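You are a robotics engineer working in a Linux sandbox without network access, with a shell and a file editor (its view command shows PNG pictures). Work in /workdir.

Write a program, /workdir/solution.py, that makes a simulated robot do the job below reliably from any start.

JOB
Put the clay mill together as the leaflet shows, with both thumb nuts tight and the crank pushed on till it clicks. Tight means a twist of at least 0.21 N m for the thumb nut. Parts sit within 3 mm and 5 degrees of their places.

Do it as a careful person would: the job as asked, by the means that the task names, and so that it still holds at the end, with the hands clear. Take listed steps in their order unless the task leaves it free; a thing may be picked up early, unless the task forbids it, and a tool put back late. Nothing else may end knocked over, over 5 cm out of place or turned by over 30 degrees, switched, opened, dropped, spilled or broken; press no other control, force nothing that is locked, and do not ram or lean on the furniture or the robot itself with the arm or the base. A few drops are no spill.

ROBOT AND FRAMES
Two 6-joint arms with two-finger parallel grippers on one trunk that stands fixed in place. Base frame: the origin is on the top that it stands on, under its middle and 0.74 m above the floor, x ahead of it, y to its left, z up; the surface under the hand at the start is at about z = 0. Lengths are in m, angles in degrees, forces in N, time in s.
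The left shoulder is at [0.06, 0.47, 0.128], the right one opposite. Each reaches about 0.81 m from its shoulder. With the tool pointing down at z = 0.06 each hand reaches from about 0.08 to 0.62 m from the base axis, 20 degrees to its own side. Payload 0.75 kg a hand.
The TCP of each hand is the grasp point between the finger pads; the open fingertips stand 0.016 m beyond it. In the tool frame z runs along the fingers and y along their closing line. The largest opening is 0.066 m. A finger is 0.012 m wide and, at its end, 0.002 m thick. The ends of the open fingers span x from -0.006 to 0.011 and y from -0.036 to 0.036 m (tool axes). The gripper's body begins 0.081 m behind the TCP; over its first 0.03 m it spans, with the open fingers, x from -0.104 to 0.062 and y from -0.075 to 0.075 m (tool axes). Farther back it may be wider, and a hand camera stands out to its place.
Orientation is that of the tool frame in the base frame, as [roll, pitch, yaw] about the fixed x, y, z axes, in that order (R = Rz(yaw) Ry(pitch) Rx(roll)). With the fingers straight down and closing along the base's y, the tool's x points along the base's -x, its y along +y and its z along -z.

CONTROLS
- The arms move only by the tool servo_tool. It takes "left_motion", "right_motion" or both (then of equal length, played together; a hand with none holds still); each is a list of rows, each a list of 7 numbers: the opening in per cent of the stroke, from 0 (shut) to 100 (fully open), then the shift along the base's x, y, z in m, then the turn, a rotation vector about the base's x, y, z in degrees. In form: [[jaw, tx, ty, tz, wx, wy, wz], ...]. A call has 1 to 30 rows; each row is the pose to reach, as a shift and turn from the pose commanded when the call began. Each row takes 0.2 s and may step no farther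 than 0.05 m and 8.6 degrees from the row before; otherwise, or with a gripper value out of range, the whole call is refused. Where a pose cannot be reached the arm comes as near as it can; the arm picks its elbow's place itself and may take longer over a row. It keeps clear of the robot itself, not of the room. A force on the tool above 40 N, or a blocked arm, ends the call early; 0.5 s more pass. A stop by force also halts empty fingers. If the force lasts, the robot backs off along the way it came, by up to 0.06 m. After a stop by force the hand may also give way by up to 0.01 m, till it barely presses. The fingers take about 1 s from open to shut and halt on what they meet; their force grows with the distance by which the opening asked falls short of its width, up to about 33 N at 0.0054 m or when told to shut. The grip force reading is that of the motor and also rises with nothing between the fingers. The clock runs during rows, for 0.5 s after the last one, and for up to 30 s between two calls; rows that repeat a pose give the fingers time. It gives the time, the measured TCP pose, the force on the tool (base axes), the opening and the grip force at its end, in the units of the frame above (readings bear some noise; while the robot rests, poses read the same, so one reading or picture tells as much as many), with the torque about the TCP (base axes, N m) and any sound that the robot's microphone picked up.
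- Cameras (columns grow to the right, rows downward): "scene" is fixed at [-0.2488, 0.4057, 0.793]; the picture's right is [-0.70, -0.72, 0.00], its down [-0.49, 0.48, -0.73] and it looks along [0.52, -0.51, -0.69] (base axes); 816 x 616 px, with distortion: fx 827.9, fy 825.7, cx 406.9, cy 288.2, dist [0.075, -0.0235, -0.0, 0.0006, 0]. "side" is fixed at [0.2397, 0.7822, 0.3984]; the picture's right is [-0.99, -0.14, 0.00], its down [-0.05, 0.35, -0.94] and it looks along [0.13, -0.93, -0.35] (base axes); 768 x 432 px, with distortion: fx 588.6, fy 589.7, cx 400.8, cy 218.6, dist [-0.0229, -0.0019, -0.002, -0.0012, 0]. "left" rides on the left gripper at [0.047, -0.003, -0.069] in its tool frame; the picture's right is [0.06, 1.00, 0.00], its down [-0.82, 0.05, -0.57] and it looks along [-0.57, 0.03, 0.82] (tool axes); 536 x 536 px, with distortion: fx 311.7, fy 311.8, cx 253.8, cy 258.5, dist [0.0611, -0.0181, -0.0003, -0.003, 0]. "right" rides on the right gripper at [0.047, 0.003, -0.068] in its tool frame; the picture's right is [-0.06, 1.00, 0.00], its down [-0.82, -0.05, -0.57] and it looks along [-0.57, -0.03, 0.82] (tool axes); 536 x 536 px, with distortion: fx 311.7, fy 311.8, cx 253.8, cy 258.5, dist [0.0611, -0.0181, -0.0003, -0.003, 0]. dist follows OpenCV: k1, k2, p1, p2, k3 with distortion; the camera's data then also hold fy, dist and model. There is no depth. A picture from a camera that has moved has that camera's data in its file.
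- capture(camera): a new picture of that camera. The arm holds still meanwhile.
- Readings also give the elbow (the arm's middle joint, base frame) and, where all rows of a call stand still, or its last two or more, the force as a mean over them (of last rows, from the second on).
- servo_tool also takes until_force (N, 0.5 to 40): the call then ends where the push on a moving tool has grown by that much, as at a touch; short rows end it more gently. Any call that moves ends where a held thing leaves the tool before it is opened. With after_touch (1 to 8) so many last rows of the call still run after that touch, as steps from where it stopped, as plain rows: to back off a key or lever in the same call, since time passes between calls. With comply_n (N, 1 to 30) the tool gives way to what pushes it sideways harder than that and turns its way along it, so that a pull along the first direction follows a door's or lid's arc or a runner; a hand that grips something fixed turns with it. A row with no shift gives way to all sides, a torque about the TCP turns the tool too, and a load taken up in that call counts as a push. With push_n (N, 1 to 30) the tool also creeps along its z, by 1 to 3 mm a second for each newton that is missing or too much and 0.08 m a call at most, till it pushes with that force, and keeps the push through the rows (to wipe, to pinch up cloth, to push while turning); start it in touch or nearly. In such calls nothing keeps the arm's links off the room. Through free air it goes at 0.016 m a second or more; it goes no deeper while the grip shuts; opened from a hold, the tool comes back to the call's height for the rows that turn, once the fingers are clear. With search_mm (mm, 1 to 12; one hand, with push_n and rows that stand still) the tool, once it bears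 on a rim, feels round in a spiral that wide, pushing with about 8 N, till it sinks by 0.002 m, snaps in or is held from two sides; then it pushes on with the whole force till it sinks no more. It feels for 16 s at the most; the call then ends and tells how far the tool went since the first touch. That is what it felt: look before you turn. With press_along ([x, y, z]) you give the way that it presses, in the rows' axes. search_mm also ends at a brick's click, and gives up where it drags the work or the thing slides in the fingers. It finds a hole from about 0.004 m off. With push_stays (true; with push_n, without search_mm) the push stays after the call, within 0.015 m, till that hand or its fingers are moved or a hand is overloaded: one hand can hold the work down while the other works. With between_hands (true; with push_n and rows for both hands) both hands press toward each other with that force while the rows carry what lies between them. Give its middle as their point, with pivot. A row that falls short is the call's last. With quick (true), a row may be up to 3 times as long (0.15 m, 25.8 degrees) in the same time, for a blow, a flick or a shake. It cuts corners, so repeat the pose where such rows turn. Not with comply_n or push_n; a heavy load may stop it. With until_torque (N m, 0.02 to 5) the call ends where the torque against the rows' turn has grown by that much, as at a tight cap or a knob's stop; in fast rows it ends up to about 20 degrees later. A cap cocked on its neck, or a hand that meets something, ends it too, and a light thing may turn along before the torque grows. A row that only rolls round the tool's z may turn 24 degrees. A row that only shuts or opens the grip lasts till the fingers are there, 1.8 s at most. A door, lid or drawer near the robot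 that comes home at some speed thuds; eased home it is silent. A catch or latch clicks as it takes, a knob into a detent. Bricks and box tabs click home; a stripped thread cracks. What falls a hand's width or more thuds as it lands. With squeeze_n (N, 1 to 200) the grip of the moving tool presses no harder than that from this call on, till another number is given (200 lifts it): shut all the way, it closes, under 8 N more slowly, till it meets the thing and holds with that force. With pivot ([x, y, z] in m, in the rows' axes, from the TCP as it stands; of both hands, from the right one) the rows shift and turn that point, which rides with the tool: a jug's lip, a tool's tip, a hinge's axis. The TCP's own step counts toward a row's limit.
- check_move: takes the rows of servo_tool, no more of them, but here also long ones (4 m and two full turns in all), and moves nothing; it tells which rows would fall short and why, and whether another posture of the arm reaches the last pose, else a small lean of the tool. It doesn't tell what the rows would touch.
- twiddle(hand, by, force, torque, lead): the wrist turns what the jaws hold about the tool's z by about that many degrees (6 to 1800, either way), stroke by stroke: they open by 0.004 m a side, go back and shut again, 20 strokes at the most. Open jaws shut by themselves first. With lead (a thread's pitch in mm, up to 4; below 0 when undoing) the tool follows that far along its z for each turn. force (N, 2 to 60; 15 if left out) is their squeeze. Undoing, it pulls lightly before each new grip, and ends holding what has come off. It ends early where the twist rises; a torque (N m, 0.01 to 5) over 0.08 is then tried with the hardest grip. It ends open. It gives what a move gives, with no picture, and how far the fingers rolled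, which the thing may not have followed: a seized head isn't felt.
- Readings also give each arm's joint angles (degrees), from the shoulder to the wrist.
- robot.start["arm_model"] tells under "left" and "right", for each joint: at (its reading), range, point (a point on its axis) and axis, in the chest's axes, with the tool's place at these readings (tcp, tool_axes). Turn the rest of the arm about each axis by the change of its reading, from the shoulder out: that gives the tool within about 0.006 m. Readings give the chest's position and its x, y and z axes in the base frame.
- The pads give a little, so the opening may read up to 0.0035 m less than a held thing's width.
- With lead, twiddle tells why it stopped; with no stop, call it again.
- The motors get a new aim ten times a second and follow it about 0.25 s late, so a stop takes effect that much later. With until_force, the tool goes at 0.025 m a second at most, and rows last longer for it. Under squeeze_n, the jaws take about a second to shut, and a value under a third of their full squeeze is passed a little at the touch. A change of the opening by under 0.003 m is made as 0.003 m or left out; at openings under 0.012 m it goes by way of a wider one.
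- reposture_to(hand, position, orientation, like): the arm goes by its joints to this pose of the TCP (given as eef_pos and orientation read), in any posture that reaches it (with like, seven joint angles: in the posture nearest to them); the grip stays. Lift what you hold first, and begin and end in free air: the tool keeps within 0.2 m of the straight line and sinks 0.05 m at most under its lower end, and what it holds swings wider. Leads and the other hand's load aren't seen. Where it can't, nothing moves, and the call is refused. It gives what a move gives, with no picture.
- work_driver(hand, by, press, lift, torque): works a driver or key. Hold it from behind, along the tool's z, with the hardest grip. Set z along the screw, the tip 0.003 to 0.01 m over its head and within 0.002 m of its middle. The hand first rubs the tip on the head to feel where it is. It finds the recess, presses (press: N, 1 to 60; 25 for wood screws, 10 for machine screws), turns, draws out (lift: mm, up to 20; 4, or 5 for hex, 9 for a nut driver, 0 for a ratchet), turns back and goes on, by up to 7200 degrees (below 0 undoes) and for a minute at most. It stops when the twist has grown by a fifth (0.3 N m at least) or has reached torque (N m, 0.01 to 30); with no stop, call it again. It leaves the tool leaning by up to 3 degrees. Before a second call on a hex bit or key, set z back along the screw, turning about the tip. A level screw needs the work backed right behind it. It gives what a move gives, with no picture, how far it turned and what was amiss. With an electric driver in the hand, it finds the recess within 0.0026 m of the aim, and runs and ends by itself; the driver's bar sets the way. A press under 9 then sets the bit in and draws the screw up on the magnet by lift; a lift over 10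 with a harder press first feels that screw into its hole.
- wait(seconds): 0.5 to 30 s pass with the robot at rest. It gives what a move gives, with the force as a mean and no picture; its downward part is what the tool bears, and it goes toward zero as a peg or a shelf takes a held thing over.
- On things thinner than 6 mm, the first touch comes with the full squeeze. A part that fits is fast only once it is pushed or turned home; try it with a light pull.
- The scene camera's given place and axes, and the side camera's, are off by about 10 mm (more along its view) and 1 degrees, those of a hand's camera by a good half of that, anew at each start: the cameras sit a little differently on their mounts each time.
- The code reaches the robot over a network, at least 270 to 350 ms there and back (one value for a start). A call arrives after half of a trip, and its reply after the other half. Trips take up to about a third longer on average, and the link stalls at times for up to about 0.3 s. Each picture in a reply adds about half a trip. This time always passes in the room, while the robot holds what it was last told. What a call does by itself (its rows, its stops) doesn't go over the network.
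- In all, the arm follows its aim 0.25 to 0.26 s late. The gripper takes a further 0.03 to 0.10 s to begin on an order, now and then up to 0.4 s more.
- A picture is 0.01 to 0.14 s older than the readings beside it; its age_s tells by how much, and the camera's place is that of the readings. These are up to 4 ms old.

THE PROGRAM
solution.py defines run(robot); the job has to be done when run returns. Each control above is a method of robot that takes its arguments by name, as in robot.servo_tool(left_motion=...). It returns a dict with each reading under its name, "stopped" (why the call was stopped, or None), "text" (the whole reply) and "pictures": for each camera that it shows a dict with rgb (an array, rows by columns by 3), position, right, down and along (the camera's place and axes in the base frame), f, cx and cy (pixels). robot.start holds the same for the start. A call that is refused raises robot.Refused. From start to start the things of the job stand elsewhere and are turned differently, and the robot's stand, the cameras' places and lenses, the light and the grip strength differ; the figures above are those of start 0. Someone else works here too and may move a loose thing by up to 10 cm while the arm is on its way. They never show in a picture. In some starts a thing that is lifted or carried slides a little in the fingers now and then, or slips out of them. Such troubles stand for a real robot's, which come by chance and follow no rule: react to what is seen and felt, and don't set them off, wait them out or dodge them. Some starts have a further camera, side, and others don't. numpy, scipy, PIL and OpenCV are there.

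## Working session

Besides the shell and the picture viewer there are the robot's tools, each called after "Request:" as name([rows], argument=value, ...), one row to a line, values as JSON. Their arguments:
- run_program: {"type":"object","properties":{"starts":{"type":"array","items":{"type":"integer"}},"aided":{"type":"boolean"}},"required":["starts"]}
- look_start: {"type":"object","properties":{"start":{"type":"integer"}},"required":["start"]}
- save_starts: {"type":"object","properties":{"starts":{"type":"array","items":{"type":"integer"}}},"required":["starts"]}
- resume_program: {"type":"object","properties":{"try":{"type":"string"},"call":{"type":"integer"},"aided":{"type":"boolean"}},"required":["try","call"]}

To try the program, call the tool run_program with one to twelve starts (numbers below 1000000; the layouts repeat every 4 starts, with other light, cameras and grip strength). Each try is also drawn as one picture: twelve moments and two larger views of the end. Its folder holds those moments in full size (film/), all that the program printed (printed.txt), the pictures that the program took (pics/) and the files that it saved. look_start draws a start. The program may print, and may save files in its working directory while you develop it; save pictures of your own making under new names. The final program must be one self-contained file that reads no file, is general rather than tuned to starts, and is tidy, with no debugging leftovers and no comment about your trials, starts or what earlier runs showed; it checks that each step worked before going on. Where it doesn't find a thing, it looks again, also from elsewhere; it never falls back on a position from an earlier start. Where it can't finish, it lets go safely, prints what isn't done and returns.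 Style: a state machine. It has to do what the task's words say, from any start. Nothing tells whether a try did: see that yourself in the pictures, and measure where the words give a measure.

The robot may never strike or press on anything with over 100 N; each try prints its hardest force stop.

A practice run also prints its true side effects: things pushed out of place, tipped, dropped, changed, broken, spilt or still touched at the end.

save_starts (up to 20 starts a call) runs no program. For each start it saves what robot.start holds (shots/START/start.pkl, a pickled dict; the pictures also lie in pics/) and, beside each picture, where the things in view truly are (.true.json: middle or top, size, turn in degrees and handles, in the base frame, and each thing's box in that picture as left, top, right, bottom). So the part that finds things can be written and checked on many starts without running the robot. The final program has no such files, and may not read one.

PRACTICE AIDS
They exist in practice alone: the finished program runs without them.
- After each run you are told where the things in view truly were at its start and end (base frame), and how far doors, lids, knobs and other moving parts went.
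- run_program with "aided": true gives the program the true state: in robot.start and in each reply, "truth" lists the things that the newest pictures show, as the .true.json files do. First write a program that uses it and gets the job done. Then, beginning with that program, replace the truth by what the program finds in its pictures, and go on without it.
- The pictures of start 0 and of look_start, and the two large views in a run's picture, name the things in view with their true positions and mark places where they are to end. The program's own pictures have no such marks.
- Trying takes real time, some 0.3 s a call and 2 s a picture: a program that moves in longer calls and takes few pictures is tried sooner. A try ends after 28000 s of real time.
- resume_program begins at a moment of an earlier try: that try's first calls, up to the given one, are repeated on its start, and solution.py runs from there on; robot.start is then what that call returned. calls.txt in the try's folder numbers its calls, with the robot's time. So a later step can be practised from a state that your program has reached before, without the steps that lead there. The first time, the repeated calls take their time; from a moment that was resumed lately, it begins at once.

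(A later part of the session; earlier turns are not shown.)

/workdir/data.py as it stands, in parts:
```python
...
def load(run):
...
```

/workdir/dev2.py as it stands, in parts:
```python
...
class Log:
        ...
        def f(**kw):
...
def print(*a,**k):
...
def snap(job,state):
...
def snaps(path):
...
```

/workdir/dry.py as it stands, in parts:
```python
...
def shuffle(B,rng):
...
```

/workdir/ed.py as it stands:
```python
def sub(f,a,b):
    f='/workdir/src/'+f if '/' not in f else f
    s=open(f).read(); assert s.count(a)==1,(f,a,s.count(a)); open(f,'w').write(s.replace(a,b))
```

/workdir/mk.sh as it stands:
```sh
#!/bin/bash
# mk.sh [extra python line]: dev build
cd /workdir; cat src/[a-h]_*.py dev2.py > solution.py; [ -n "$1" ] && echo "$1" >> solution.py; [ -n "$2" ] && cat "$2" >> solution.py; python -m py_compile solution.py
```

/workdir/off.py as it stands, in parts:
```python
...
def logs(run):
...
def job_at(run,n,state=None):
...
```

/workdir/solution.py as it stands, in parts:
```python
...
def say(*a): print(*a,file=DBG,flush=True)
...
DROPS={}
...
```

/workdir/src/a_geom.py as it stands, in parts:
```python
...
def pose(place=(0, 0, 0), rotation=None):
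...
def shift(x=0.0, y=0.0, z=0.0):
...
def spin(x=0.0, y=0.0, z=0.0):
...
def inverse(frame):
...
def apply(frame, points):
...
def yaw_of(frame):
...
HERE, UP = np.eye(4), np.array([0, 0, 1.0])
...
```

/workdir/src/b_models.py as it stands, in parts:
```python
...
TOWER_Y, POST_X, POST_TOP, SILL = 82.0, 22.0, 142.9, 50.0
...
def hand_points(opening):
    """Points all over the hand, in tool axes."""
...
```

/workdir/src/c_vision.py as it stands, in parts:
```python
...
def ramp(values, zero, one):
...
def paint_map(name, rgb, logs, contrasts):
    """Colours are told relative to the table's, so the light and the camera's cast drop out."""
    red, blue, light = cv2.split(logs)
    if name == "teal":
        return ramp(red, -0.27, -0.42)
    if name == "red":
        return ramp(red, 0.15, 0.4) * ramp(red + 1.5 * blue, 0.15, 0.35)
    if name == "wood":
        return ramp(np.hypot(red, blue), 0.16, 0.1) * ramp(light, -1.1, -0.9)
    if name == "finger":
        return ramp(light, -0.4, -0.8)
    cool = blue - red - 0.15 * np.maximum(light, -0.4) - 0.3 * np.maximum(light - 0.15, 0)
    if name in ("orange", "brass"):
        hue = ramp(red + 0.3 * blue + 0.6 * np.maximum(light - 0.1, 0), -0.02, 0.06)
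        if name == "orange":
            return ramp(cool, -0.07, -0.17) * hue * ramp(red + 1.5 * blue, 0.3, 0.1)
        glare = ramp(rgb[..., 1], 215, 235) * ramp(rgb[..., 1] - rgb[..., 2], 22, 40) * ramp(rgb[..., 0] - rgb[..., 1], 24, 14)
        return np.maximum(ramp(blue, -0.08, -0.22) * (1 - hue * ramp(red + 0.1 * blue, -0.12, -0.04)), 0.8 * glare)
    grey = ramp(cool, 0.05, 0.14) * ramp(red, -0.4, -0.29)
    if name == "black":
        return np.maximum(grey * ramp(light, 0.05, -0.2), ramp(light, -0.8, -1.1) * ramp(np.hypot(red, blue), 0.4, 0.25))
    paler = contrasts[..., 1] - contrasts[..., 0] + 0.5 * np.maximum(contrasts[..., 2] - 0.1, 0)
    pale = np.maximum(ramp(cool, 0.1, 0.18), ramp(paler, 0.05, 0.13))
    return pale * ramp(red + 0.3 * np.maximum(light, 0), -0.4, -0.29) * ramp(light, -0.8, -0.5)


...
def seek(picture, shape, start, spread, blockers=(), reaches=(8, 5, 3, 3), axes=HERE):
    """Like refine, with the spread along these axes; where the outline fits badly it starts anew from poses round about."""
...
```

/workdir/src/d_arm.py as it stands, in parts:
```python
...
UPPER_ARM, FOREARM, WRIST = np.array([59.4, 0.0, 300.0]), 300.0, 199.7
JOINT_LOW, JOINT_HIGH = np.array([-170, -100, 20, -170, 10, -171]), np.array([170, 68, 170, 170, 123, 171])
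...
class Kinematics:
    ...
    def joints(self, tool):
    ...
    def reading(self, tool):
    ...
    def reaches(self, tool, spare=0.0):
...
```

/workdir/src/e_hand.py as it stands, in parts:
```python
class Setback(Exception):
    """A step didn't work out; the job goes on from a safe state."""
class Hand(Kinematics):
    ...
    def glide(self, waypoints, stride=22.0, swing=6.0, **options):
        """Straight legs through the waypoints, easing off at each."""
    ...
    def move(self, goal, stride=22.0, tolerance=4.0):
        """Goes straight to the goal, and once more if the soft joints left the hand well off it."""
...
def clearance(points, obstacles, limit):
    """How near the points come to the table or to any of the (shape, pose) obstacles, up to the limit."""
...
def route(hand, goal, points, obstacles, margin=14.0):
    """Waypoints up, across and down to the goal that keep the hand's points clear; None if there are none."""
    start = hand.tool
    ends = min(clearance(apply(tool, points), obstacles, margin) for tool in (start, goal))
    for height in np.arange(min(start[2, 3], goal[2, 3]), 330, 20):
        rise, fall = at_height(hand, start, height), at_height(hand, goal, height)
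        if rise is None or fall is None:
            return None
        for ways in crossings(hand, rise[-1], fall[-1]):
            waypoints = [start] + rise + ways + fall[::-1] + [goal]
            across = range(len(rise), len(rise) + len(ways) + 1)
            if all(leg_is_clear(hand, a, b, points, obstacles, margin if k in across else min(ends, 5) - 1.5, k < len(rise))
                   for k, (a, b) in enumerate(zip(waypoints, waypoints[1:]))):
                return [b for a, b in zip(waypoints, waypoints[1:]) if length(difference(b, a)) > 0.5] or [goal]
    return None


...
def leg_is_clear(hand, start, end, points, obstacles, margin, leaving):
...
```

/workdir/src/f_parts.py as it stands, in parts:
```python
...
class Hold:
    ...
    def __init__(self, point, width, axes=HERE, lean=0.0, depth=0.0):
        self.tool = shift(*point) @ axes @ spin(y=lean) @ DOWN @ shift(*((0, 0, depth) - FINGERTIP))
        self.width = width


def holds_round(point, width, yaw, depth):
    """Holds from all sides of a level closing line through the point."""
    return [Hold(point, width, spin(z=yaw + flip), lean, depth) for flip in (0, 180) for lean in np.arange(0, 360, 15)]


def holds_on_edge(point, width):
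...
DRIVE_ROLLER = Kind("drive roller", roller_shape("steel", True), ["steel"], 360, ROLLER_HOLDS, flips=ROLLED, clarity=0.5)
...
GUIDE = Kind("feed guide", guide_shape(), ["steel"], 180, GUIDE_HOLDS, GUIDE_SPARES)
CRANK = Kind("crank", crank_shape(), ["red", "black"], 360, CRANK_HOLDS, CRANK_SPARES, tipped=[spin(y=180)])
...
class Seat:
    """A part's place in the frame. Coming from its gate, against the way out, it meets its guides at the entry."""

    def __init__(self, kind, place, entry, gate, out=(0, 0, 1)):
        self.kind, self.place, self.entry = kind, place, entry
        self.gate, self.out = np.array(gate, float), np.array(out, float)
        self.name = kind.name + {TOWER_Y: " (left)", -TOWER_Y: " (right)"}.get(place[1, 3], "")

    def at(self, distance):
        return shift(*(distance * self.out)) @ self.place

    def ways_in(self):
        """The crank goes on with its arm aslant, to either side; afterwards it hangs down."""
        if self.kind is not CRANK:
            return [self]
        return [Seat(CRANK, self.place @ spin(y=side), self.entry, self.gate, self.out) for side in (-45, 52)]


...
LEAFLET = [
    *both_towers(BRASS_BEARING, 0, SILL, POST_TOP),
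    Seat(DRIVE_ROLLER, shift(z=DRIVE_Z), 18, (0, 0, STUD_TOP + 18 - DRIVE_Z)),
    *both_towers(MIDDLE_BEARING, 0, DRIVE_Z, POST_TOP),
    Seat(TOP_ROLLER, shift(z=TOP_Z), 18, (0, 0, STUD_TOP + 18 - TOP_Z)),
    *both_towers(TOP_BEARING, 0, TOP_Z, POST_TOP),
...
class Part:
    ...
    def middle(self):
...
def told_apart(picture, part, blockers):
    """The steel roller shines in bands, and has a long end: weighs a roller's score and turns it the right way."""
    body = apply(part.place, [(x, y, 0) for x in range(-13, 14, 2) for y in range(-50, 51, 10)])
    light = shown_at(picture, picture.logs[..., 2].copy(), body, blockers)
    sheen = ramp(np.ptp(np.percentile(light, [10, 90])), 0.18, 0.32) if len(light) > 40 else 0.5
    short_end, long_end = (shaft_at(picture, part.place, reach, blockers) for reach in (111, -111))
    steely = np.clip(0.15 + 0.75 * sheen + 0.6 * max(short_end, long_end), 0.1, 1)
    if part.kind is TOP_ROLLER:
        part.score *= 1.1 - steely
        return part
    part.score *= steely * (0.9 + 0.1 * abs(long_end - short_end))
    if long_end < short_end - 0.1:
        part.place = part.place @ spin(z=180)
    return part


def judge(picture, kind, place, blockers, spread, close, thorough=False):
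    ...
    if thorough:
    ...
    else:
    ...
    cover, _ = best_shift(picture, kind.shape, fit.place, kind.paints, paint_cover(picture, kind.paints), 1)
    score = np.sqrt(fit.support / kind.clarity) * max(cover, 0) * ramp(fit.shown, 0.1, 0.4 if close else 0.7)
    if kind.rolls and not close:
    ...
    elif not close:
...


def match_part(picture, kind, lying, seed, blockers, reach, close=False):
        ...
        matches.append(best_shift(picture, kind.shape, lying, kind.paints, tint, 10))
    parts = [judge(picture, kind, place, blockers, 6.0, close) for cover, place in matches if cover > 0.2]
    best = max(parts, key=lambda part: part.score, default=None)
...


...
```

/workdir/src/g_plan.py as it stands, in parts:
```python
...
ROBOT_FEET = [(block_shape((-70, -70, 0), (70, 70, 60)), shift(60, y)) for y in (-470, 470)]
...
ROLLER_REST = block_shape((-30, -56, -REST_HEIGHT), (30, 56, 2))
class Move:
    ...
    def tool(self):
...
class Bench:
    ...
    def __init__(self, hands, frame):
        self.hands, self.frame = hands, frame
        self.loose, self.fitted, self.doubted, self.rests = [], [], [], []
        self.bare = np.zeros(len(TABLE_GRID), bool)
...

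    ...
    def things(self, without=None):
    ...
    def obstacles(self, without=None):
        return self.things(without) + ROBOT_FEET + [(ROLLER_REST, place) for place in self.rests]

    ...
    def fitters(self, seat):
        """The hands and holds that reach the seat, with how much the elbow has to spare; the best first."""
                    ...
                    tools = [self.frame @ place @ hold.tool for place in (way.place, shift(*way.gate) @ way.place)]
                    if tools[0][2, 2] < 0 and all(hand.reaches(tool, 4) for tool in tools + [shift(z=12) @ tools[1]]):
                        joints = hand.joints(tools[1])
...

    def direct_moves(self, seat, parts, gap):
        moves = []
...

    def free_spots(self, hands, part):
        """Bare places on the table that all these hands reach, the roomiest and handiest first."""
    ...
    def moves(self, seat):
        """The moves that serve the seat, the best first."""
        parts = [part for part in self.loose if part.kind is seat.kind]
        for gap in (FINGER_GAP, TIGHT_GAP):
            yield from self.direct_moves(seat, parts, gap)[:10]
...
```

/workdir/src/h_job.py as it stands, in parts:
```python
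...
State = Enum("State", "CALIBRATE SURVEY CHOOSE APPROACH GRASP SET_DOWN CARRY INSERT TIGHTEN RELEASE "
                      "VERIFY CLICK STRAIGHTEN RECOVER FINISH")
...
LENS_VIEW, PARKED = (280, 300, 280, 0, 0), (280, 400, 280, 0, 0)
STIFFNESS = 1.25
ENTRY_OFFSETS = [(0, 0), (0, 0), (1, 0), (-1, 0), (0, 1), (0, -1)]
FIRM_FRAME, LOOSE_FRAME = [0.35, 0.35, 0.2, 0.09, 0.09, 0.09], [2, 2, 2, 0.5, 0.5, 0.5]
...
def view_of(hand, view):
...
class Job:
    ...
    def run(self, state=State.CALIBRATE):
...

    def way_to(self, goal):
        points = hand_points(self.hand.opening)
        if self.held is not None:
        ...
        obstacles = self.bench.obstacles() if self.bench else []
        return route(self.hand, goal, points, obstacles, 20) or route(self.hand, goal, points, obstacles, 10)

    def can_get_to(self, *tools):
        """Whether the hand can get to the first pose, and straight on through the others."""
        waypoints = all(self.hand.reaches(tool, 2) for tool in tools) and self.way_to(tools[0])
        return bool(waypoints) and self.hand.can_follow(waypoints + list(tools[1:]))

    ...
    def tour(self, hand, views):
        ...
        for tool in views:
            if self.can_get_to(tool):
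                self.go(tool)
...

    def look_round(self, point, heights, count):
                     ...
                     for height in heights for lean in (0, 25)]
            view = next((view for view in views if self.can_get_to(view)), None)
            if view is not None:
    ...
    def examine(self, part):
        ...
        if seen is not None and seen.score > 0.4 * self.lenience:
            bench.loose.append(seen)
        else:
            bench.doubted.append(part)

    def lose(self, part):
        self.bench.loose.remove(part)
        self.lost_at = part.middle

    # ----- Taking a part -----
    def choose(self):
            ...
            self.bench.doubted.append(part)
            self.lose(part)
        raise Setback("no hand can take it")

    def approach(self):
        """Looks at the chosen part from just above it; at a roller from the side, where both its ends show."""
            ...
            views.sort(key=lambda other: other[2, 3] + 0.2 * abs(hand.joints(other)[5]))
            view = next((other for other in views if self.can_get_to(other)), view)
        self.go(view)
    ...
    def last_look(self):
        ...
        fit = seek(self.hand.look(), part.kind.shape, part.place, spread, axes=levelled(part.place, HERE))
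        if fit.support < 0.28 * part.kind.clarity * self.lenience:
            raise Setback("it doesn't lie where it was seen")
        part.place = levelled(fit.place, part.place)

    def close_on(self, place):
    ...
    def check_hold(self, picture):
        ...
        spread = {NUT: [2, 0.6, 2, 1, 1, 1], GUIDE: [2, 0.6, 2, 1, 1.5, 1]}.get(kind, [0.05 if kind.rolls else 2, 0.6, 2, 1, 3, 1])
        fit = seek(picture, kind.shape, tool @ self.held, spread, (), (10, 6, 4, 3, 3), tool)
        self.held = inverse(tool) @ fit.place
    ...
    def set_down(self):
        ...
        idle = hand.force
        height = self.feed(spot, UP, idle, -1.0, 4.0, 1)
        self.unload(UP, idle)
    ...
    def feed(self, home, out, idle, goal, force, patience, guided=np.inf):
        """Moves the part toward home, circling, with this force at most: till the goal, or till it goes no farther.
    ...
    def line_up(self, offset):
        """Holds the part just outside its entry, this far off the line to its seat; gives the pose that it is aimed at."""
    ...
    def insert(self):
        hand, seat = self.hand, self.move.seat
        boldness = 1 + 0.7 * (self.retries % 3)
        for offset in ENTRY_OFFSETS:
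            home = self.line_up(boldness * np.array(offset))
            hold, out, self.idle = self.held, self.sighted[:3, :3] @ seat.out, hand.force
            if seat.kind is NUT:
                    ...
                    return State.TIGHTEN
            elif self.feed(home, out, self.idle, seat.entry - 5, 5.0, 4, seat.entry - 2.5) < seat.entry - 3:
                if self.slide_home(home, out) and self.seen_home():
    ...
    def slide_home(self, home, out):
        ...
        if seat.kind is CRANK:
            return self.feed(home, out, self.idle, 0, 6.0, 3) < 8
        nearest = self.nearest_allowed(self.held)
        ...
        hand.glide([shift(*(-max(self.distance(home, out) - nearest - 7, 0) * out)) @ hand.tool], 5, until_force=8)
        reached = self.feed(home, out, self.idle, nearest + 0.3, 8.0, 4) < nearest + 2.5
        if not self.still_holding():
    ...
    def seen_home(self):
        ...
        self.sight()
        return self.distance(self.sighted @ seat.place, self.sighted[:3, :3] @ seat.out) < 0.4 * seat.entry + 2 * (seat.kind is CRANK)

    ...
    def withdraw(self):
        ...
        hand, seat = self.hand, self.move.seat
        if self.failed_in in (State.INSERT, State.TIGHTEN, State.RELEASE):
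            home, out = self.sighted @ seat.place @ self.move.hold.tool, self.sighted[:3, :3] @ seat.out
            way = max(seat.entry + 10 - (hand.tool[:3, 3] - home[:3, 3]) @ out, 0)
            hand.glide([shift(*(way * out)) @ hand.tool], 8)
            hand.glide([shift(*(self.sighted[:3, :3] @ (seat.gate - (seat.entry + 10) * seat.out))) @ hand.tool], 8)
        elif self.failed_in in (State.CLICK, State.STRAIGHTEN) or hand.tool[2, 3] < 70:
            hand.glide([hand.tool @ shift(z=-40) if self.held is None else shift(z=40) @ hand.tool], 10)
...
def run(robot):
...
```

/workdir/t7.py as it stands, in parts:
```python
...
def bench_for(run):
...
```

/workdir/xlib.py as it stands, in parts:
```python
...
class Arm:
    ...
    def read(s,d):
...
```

```bash
cd /workdir && cat > e1.py <<'E'
from ed import sub
H,F,G,E,C='h_job.py','f_parts.py','g_plan.py','e_hand.py','c_vision.py'
# centred hold
sub(F,'''        self.width = width


def holds_round''','''        self.width = width

    def centred(self, held):
        """A part's pose in the tool's axes, with its gripped place midway between the fingers."""
        return shift(y=-(held @ self.tool)[1, 3]) @ held


def holds_round''')
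sub(H,"fit = seek(picture, kind.shape, tool @ self.held, spread, (), (10, 6, 4, 3, 3), tool)","fit = seek(picture, kind.shape, tool @ self.move.hold.centred(self.held), spread, (), (10, 6, 4, 3, 3), tool)")
# slack
sub(F,'''meets its guides at the entry."""

    def __init__(self, kind, place, entry, gate, out=(0, 0, 1)):
        self.kind, self.place, self.entry = kind, place, entry
''','''meets its guides at the entry.

    It may be let go once it seems to be within the slack of its place."""

    def __init__(self, kind, place, entry, gate, out=(0, 0, 1)):
        self.kind, self.place, self.entry = kind, place, entry
        self.slack = {GUIDE: 6.0, CRANK: 8.0}.get(kind, 4.5)
''')
sub(H,"return self.feed(home, out, self.idle, 0, 6.0, 3) < 8","return self.feed(home, out, self.idle, 0, 6.0, 3) < seat.slack")
sub(H,"8.0, 4) < nearest + 2.5","8.0, 4) < nearest + seat.slack")
sub(H,"@ seat.out) < 0.4 * seat.entry + 2 * (seat.kind is CRANK)","@ seat.out) < seat.slack")
sub(H,"seat.entry - 2.5) < seat.entry - 3:","seat.entry - 2.5) < seat.entry - 2.5:")
# entry offsets
sub(H,"ENTRY_OFFSETS = [(0, 0), (0, 0), (1, 0), (-1, 0), (0, 1), (0, -1)]","ENTRY_OFFSETS = [(0, 0, 0), (0, 0, 0), (2, 0, 0), (-2, 0, 0), (0, 2, 0), (0, -2, 0)]")
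sub(H,'''        boldness = 1 + 0.7 * (self.retries % 3)
        for offset in ENTRY_OFFSETS:
            home = self.line_up(boldness * np.array(offset))
''','''        boldness, bearing = ((1, 0), (1.4, 45), (0.6, 45), (1.7, 0))[self.retries % 4]
        for offset in ENTRY_OFFSETS:
            home = self.line_up(boldness * apply(spin(z=bearing), offset))
''')
# withdraw
sub(H,'''            home, out = self.sighted @ seat.place @ self.move.hold.tool, self.sighted[:3, :3] @ seat.out
            way = max(seat.entry + 10 - (hand.tool[:3, 3] - home[:3, 3]) @ out, 0)
            hand.glide([shift(*(way * out)) @ hand.tool], 8)
            hand.glide([shift(*(self.sighted[:3, :3] @ (seat.gate - (seat.entry + 10) * seat.out))) @ hand.tool], 8)
''','''            grip = self.move.hold.tool if self.held is None else inverse(self.held)
            for place in (seat.at(seat.entry + 10), shift(*seat.gate) @ seat.place):
                hand.move(pose((self.sighted @ place @ grip)[:3, 3], hand.tool[:3, :3]), 8)
''')
# routes
sub(E,'''    ends = min(clearance(apply(tool, points), obstacles, margin) for tool in (start, goal))
''','''    leaving, arriving = (clearance(apply(tool, points), obstacles, 5) - 1.5 for tool in (start, goal))
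''')
sub(E,'''            across = range(len(rise), len(rise) + len(ways) + 1)
            if all(leg_is_clear(hand, a, b, points, obstacles, margin if k in across else min(ends, 5) - 1.5, k < len(rise))
                   for k, (a, b) in enumerate(zip(waypoints, waypoints[1:]))):
''','''            margins = [leaving] * len(rise) + [margin] * (len(ways) + 1) + [arriving] * len(fall)
            if all(leg_is_clear(hand, waypoints[k], waypoints[k + 1], points, obstacles, least, k < len(rise))
                   for k, least in enumerate(margins)):
''')
sub(H,'''    def way_to(self, goal):
''','''    def way_to(self, goal, room=1.0):
        """Waypoints to the goal; None if there is no way, or less than this room round the hand at its end."""
''')
sub(H,'''        return route(self.hand, goal, points, obstacles, 20) or''','''        if clearance(apply(goal, points), obstacles, room) < room:
            return None
        return route(self.hand, goal, points, obstacles, 20) or''')
sub(H,"    def can_get_to(self, *tools):","    def can_get_to(self, *tools, room=1.0):")
sub(H,"and self.way_to(tools[0])","and self.way_to(tools[0], room)")
sub(H,"            if self.can_get_to(tool):","            if self.can_get_to(tool, room=VIEW_ROOM):")
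sub(H,"for view in views if self.can_get_to(view)), None)","for view in views if self.can_get_to(view, room=VIEW_ROOM)), None)")
sub(H,"for other in views if self.can_get_to(other)), view)","for other in views if self.can_get_to(other, room=VIEW_ROOM)), view)")
sub(H,"STIFFNESS = 1.25\n","VIEW_ROOM, STIFFNESS = 14.0, 1.25\n")
# approach
sub(H,'''        self.lose(part)
        return State.SURVEY

    def last_look''','''        raise Setback("it doesn't lie where it was seen")

    def last_look''')
sub(H,"if fit.support < 0.28 * part.kind.clarity","if fit.support < 0.22 * part.kind.clarity")
# ghosts
sub(H,'''        self.bench.loose.remove(part)
        self.lost_at = part.middle''','''        self.bench.loose.remove(part)
        self.bench.lost.append(part)
        self.lost_at = part.middle''')
sub(H,'''            bench.loose.append(seen)
''','''            bench.loose.append(seen)
            bench.lost = [other for other in bench.lost if other.kind is not kind]
''')
sub(G,"self.loose, self.fitted, self.doubted, self.rests = [], [], [], []","self.loose, self.fitted, self.lost, self.doubted, self.rests = [], [], [], [], []")
sub(G,'''        return self.things(without) + ROBOT_FEET + [(ROLLER_REST, place) for place in self.rests]''','''        """All there is to keep clear of; a part that was lost from sight may still lie where it was."""
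        lost = [(part.kind.shape, part.place) for part in self.lost]
        return self.things(without) + lost + ROBOT_FEET + [(ROLLER_REST, place) for place in self.rests]''')
# rollers
sub(F,'''        part.score *= 1.1 - steely
''','''        other_fitted = any(shape is DRIVE_ROLLER.shape and place[2, 3] > SILL for shape, place in blockers)
        part.score *= 1 if other_fitted else 1.1 - steely
''')
sub(H,"height = self.feed(spot, UP, idle, -1.0, 4.0, 1)","height = self.feed(spot, UP, idle, -1.0, 5.5, 2)")
sub(C,'''            return ramp(cool, -0.07, -0.17) * hue * ramp(red + 1.5 * blue, 0.3, 0.1)
''','''            glare = ramp(rgb[..., 0], 247, 253) * ramp(blue, -0.03, -0.07) * ramp(rgb[..., 0] - rgb[..., 1], 22, 32)
            return np.maximum(ramp(cool, -0.07, -0.17) * hue * ramp(red + 1.5 * blue, 0.3, 0.1), 0.8 * glare)
''')
E
python e1.py && sed -n 1,60p src/a_geom.py | grep -n "def \|return" | head -40; export OPENBLAS_NUM_THREADS=1; python g8.py; (python dry.py 0 2 0:1 2:2 > /tmp/d1.txt 2>&1 &  python dry.py 9 3 3:3 9:4 > /tmp/d2.txt 2>&1; wait); cat /tmp/d1.txt /tmp/d2.txt
```

```text
18:def turn(vector):
19:    return Rotation.from_rotvec(np.array(vector, float), degrees=True).as_matrix()
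22:def turn_of(matrix):
23:    return Rotation.from_matrix(matrix[:3, :3]).as_rotvec(degrees=True)
26:def pose(place=(0, 0, 0), rotation=None):
31:    return out
34:def shift(x=0.0, y=0.0, z=0.0):
35:    return pose((x, y, z))
38:def spin(x=0.0, y=0.0, z=0.0):
39:    return pose(rotation=turn((x, y, z)))
42:def inverse(frame):
43:    return pose(-frame[:3, :3].T @ frame[:3, 3], frame[:3, :3].T)
46:def apply(frame, points):
47:    return np.asarray(points, float) @ frame[:3, :3].T + frame[:3, 3]
50:def nudged(frame, step):
52:    return pose(frame[:3, 3] + step[:3], turn(step[3:]) @ frame[:3, :3])
55:def difference(frame, reference):
57:    return np.r_[frame[:3, 3] - reference[:3, 3], turn_of(frame[:3, :3] @ reference[:3, :3].T)]
60:def between(start, end, stride, swing):
716 0.79 1.0 [140.17 -37.49   0.47] 0.21683542430400848
    empty 0.01 0.89    empty 0.0 1.0    empty 0.0 0.2    empty 0.0 0.0
765 none
767 0.89 1.0 [140.08 -37.79   0.49] 0.7957512140274048
    empty 0.0 0.31    empty 0.0 0.78    empty 0.0 0.77    empty 0.0 0.0
840 0.87 1.0 [140.06 -37.61   0.38] 0.7347492575645447
    empty 0.01 0.32    empty 0.0 0.74    empty 0.0 0.76    empty 0.0 0.0
959 0.93 1.0 [140.11   2.81   0.78] 0.44960400462150574
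    empty 0.01 0.78    empty 0.0 1.0    empty 0.0 0.32    empty 0.0 0.0
The clay mill is put together.
0 22 29s r r*[120, -120] r r l[140, -40] r r*[120, -160] r r l[140, -40] r l[140, -40] r r l*[140, -40] r l[140, -20] r l*[140, 20] r r r
The clay mill is put together.
2 19 23s l[140, 40] r l r l[140, -40] r l r l[140, -40] r l l[140, 40] r l l[140, 0] r l r r
Setback at middle bearing (left), in CHOOSE: no hand can take it
   lost middle bearing (left)
Not done: middle bearing (left), top roller, top bearing (right), top bearing (left), bridge bar (right), bridge bar (left), thumb nut (right), thumb nut (left), feed guide, crank
0:1 6 6s 
The clay mill is put together.
2:2 19 22s 
The clay mill is put together.
9 20 25s l[140, 0] r l*[120, 160] l r l[140, -20] r l r l[140, -20] r l l[140, 40] r l l[140, 40] r l r r
The clay mill is put together.
3 18 22s r l r l[140, -40] r l r l[140, -40] r l l[140, 40] r l l[140, -20] r l r r
The clay mill is put together.
3:3 18 24s 
The clay mill is put together.
9:4 19 22s 
```

```bash
cd /workdir && cat > e2.py <<'E'
from ed import sub
H,F,G,E,C='h_job.py','f_parts.py','g_plan.py','e_hand.py','c_vision.py'
sub(H,"if self.failed_in in (State.INSERT, State.TIGHTEN, State.RELEASE):\n            grip","if self.failed_in in (State.INSERT, State.TIGHTEN):\n            grip")
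sub(H,"elif self.failed_in in (State.CLICK, State.STRAIGHTEN) or","elif self.failed_in in (State.RELEASE, State.CLICK, State.STRAIGHTEN) or")
sub(F,'''    score = np.sqrt(fit.support / kind.clarity) * max(cover, 0) *''','''    score = np.sqrt(fit.support / kind.clarity) * max(cover, close * (fit.support - 0.35), 0) *''')
sub(F,"for cover, place in matches if cover > 0.2]","for cover, place in matches if cover > (0.08 if close else 0.2)]")
E
python e2.py; cat > g9.py <<'E'
import sys;sys.argv=['x']
exec(open('dry.py').read())
J,B=bench_for('runs/008_start0');J.count=0;J.txt=[];shuffle(B,np.random.default_rng(1))
for h in J.hands: h.read=h.reading(view_of(h,PARKED));h.force=np.zeros(3)
P=list(B.loose);J.run(State.CHOOSE)
print(B.frame[:3,3],[(p.kind.name,p.middle.round(),round(yaw_of(p.place))) for p in B.lost+B.loose])
p=B.lost[0];B.lost=[];B.loose.append(p)
for h in J.hands:
    for sym in p.kind.symmetries:
        t=p.place@sym@p.kind.holds[0].tool
        if t[2,2]<0: print(h.side,h.joints(t),[h.reaches(t@shift(z=-b),3) for b in (0,20,55)],min(clearance(apply(t@shift(z=-b),hand_points(43)),B.obstacles(p),16) for b in (0,20,55)))
print([(m.hand.side,round(m.ease)) for m in B.moves(J.todo[0])])
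E
OPENBLAS_NUM_THREADS=1 python g9.py
```

```text
Setback at middle bearing (left), in CHOOSE: no hand can take it
   lost middle bearing (left)
Not done: middle bearing (left), top roller, top bearing (right), top bearing (left), bridge bar (right), bridge bar (left), thumb nut (right), thumb nut (left), feed guide, crank
[285.11 -98.8    0.  ] [('middle bearing', array([340.,  77.,  19.]), 6), ('top roller', array([ 306., -352.,   26.]), 36), ('feed guide', array([ 398., -517.,    9.]), -3), ('crank', array([ 400., -301.,   10.]), 21), ('top bearing', array([191., 181.,  16.]), 53), ('bridge bar', array([409., -93.,   6.]), 36), ('top bearing', array([415.,  82.,  16.]), 8), ('bridge bar', array([492., 117.,   6.]), -16), ('thumb nut', array([326., 184.,   7.]), -9), ('thumb nut', array([460., 202.,   7.]), -24)]
right [ 61.78  67.97  11.44   1.09 102.23  56.42] [False, False, False] 12.687119718028598
right [  62.33   67.91   11.44    1.09  102.3  -123.03] [False, False, False] 11.455381043829604
left [-55.66  31.21  80.91   2.68  67.91 -58.77] [True, True, True] 12.687119718028598
left [-56.39  30.59  81.99   2.68  67.45 120.5 ] [True, True, True] 11.455381043829604
[]
```

```bash
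cd /workdir && cat >> g9.py <<'E'
s=J.todo[0];print([(f[0].side,f[3]) for f in B.fitters(s)]);print([x[:2,3] for x in B.free_spots(set(J.hands),p)][:10])
for h in J.hands: print(h.side,h.joints(B.frame@shift(*s.gate)@s.place@p.kind.holds[0].tool))
E
OPENBLAS_NUM_THREADS=1 python g9.py | tail -4; cat src/d_arm.py | sed -n 1,75p
```

```text
[]
[array([140., -20.]), array([140.,   0.]), array([140.,  20.]), array([140.,  40.]), array([140., -40.]), array([160.,  20.]), array([160.,   0.]), array([160., -20.]), array([120., -20.]), array([120.,   0.])]
right [ 61.79  35.26  37.8    1.09 108.59  66.57]
left [-65.84  50.27  11.17   2.68 118.6  -58.82]


# ---------------------------------------------------------------------------
# The arms: kinematics, and what their readings and cameras are off by
# ---------------------------------------------------------------------------

UPPER_ARM, FOREARM, WRIST = np.array([59.4, 0.0, 300.0]), 300.0, 199.7
JOINT_LOW, JOINT_HIGH = np.array([-170, -100, 20, -170, 10, -171]), np.array([170, 68, 170, 170, 123, 171])


def forward(shoulder, joints):
    return (shift(*shoulder) @ spin(z=joints[0]) @ spin(y=joints[1]) @ shift(*UPPER_ARM) @ spin(y=joints[2])
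            @ shift(z=FOREARM) @ spin(z=joints[3]) @ spin(y=joints[4]) @ spin(z=joints[5]) @ shift(z=WRIST))


def joints_for(shoulder, tool):
    """Elbow up; beyond its reach the arm comes out straight, which the joint limits rule out."""
    wrist = tool[:3, 3] - WRIST * tool[:3, 2] - shoulder
    upper, span = length(UPPER_ARM), length(wrist)
    lean = np.degrees(np.arctan2(length(wrist[:2]), wrist[2]))
    at_shoulder, at_wrist = (np.degrees(np.arccos(np.clip((a * a + span * span - b * b) / (2 * a * span), -1, 1)))
                             for a, b in ((upper, FOREARM), (FOREARM, upper)))
    waist = np.degrees(np.arctan2(wrist[1], wrist[0]))
    lift = lean - at_shoulder - np.degrees(np.arctan2(UPPER_ARM[0], UPPER_ARM[2]))
    rest = inverse(spin(z=waist) @ spin(y=lean + at_wrist)) @ tool
    roll, pitch = np.degrees(np.arctan2(rest[1, 2], rest[0, 2])), np.degrees(np.arccos(np.clip(rest[2, 2], -1, 1)))
    twist = yaw_of(inverse(spin(z=roll) @ spin(y=pitch)) @ rest)
    return np.array([waist, lift, lean + at_wrist - lift, roll, pitch, twist])


def reading_of(reply, side):
    angles = Rotation.from_euler("xyz", reply[side + "_orientation"], degrees=True)
    return pose(np.array(reply[side + "_eef_pos"]) * 1000, angles.as_matrix())


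class Kinematics:
    """Turns an arm's readings into true poses and back."""

    ERROR_SPREAD = np.array([2.5] * 6 + [3.0, 3.0, 1.5])

    def __init__(self, start, side):
        chest = pose(np.array(start["chest position"]) * 1000, np.array(start["chest axes"]).T)
        self.shoulder = apply(chest, np.array(start["arm_model"][side]["point"][1]) * 1000)
        self.mount = inverse(reading_of(start, side)) @ camera_of(start["pictures"][side])
        self.errors = np.zeros(9)

    def true(self, reading, errors=None):
        errors = self.errors if errors is None else errors
        return forward(self.shoulder + errors[6:], joints_for(self.shoulder, reading) + errors[:6])

    def joints(self, tool):
        return joints_for(self.shoulder + self.errors[6:], tool) - self.errors[:6]

    def reading(self, tool):
        return forward(self.shoulder, self.joints(tool))

    def reaches(self, tool, spare=0.0):
        joints = self.joints(tool)
        return bool(np.all(joints > JOINT_LOW + (0, 0, 10 + spare, 0, 0, 0)) and np.all(joints < JOINT_HIGH))


def fit_mount(kinematics, wood, shots):
    """Finds the camera's true place on the hand from how it sees the two fingers; shots are (picture, opening)."""
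    told, mount = kinematics.mount, kinematics.mount
    prior = np.diag(1 / np.array([5, 5, 5, 0.4, 0.4, 0.4]) ** 2)
    pictures = [Picture(shot, wood, mount, ()) for shot, _ in shots]
    for reach in (40, 30, 20, 12, 6, 3, 3):
        rows, offsets, weights = [], [], []
        for picture, (_, opening) in zip(pictures, shots):
            picture.camera = mount
            for shape, place in fingers_at(HERE, opening):
                edges = Edges(picture, shape, place, ())
                edges.outer[:] = True
                offset, worth = edges.match(picture, reach)
                rows.append(-edges.jacobian(picture, place, mount[:3, 3]))
```

```bash
cd /workdir && cat > g10.py <<'E'
from off import *
J=job_at('021_start20',400);st=pickle.load(open('shots/0/start.pkl','rb'));print(st['arm_model']['left']['range'])
h=J.hands[0];h.errors[:]=0
for y in (-28,-15,0):
  print(y,[(s.kind.name[:8],round(h.joints(shift(280,y-82)@shift(*s.gate)@s.place@s.kind.holds[0].tool)[2]),round(h.joints(shift(280,y-82,12)@shift(*s.gate)@s.place@s.kind.holds[0].tool)[2])) for s in LEAFLET if s.place[1,3]>50])
E
python g10.py; grep -h "out of reach" runs/0[12]*/debug.txt | cut -c1-200 | head -5
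```

```text
[[-175.0, 175.0], [-104.0, 70.0], [0.0, 0.0], [2.0, 178.0], [-175.0, 175.0], [-105.0, 126.0], [-175.0, 175.0]]
-28 [('brass be', 51, 48), ('middle b', 47, 42), ('top bear', 48, 44), ('bridge b', 53, 50), ('thumb nu', 58, 55)]
-15 [('brass be', 45, 41), ('middle b', 40, 34), ('top bear', 41, 37), ('bridge b', 48, 44), ('thumb nu', 52, 49)]
0 [('brass be', 36, 30), ('middle b', 29, 17), ('top bear', 31, 23), ('bridge b', 40, 35), ('thumb nu', 45, 41)]
```

```bash
cd /workdir && cat > e3.py <<'E'
from ed import sub
H,F,G,E,C,D='h_job.py','f_parts.py','g_plan.py','e_hand.py','c_vision.py','d_arm.py'
sub(D,"np.array([-170, -100, 20, -170, 10, -171])","np.array([-170, -100, 14, -170, 10, -171])")
sub(D,'''        self.errors = np.zeros(9)

''','''        self.errors, self.least_bend = np.zeros(9), ELBOW_BENDS[0]

''')
sub(D,"UPPER_ARM, FOREARM, WRIST = np.array([59.4, 0.0, 300.0]), 300.0, 199.7\n","UPPER_ARM, FOREARM, WRIST = np.array([59.4, 0.0, 300.0]), 300.0, 199.7\nELBOW_BENDS = (30, 23, 16)\n")
sub(D,"return bool(np.all(joints > JOINT_LOW + (0, 0, 10 + spare, 0, 0, 0)) and np.all(joints < JOINT_HIGH))","return bool(np.all(joints > JOINT_LOW) and np.all(joints < JOINT_HIGH) and joints[2] > self.least_bend + spare)")
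sub(G,"if tools[0][2, 2] < 0 and all(hand.reaches(tool, 4) for tool in tools + [shift(z=12) @ tools[1]]):","if tools[0][2, 2] < 0 and all(hand.reaches(tool, 4) for tool in tools) and hand.reaches(shift(z=12) @ tools[1]):")
sub(G,'''    def direct_moves(''','''    def stretch_for(self, seat):
        """The elbows stay well bent, unless the seat is out of reach that way."""
        for bend in ELBOW_BENDS:
            for hand in self.hands:
                hand.least_bend = bend
            if self.fitters(seat):
                return

    def direct_moves(''')
sub(G,'''        parts = [part for part in self.loose if part.kind is seat.kind]
        for gap''','''        self.stretch_for(seat)
        parts = [part for part in self.loose if part.kind is seat.kind]
        for gap''')
E
python e3.py; cat > g11.py <<'E'
from off import *
for run in sorted(os.listdir('runs')):
    if run[:3] in('015','016','017','021') and os.path.exists('runs/%s/snap.pkl'%run):
        L=logs(run);S=snaps('runs/%s/snap.pkl'%run)
        if not S: continue
        n0=S[0]['n'] if L[0][2].get('time',0)>0 else 0
        grips=0;out=[]
        for i,(n,kw,d,fn) in enumerate(L):
            if 'held thing left' in str(d.get('stopped')):
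                side='left' if 'left hand' in d['stopped'] else 'right';s=[x for x in S if x['n']<=i+n0-1][-1]
                out.append((LEAFLET[s['todo'][0]].kind.name[:9],s['state'][:5],round(d[side+'_eef_pos'][2]*1000),sum(x['state']=='GRASP' and x['n']<=i+n0 for x in S)))
        if out: print(run,out)
E
export OPENBLAS_NUM_THREADS=1; python g11.py; (python dry.py 0 2 0:1 2:2 0:5 0:6 > /tmp/d1.txt 2>&1 &  python dry.py 9 3 3:3 9:4 0:7 0:8 > /tmp/d2.txt 2>&1; wait); cat /tmp/d1.txt /tmp/d2.txt
```

```text
017_start21 [('bridge ba', 'SET_D', 80, 13), ('feed guid', 'SET_D', 88, 19)]
017_start23 [('brass bea', 'GRASP', 59, 2), ('top beari', 'GRASP', 80, 10), ('top beari', 'GRASP', 83, 11)]
021_start125 [('middle be', 'SET_D', 102, 6)]
021_start134 [('brass bea', 'SET_D', 46, 3)]
021_start20 [('bridge ba', 'SET_D', 190, 15), ('bridge ba', 'GRASP', 60, 16)]
021_start21 [('brass bea', 'GRASP', 74, 4), ('brass bea', 'GRASP', 84, 5), ('middle be', 'GRASP', 88, 9), ('bridge ba', 'GRASP', 64, 21), ('bridge ba', 'GRASP', 59, 22), ('bridge ba', 'GRASP', 75, 24)]
021_start30 [('middle be', 'GRASP', 78, 8)]
The clay mill is put together.
0 22 31s r r*[120, -120] r r l[140, -40] r r*[120, -160] r r l[140, -40] r l[140, -40] r r l*[140, -40] r l[140, -20] r l*[140, 20] r r r
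The clay mill is put together.
2 19 31s l[140, 40] r l r l[140, -40] r l r l[140, -40] r l l[140, 40] r l l[140, 0] r l r r
The clay mill is put together.
0:1 22 39s 
The clay mill is put together.
2:2 19 36s 
The clay mill is put together.
0:5 21 47s 
The clay mill is put together.
0:6 23 54s 
The clay mill is put together.
9 20 26s l[140, 0] r l*[120, 160] l r l[140, -20] r l r l[140, -20] r l l[140, 40] r l l[140, 40] r l r r
The clay mill is put together.
3 18 24s r l r l[140, -40] r l r l[140, -40] r l l[140, 40] r l l[140, -20] r l r r
The clay mill is put together.
3:3 18 35s 
The clay mill is put together.
9:4 19 31s 
The clay mill is put together.
0:7 22 44s 
The clay mill is put together.
0:8 23 66s 
```

```bash
cd /workdir && cat > ex11.py <<'E'
_run=run
def run(robot):
    rng=np.random.default_rng(int(abs(sum(robot.start['left_eef_pos'])+3*sum(robot.start['right_eef_pos']))*1e5))
    for k in range(14):
        if rng.random()<{2:.4,5:.45,10:.5,11:.5,12:.7,13:.7}.get(k,.15): DROPS[k]=[(rng.choice([0,0,0.1,0.25,0.5,0.75]),0)]
    say('DROPS',DROPS);_run(robot)
E
./mk.sh "" ex11.py && tail -8 solution.py
```

```text
    except Exception: print(traceback.format_exc())
    print('calls',R.n,'time',R.t,'cpu',round(time.process_time()))
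_run=run
def run(robot):
    rng=np.random.default_rng(int(abs(sum(robot.start['left_eef_pos'])+3*sum(robot.start['right_eef_pos']))*1e5))
    for k in range(14):
        if rng.random()<{2:.4,5:.45,10:.5,11:.5,12:.7,13:.7}.get(k,.15): DROPS[k]=[(rng.choice([0,0,0.1,0.25,0.5,0.75]),0)]
    say('DROPS',DROPS);_run(robot)
```

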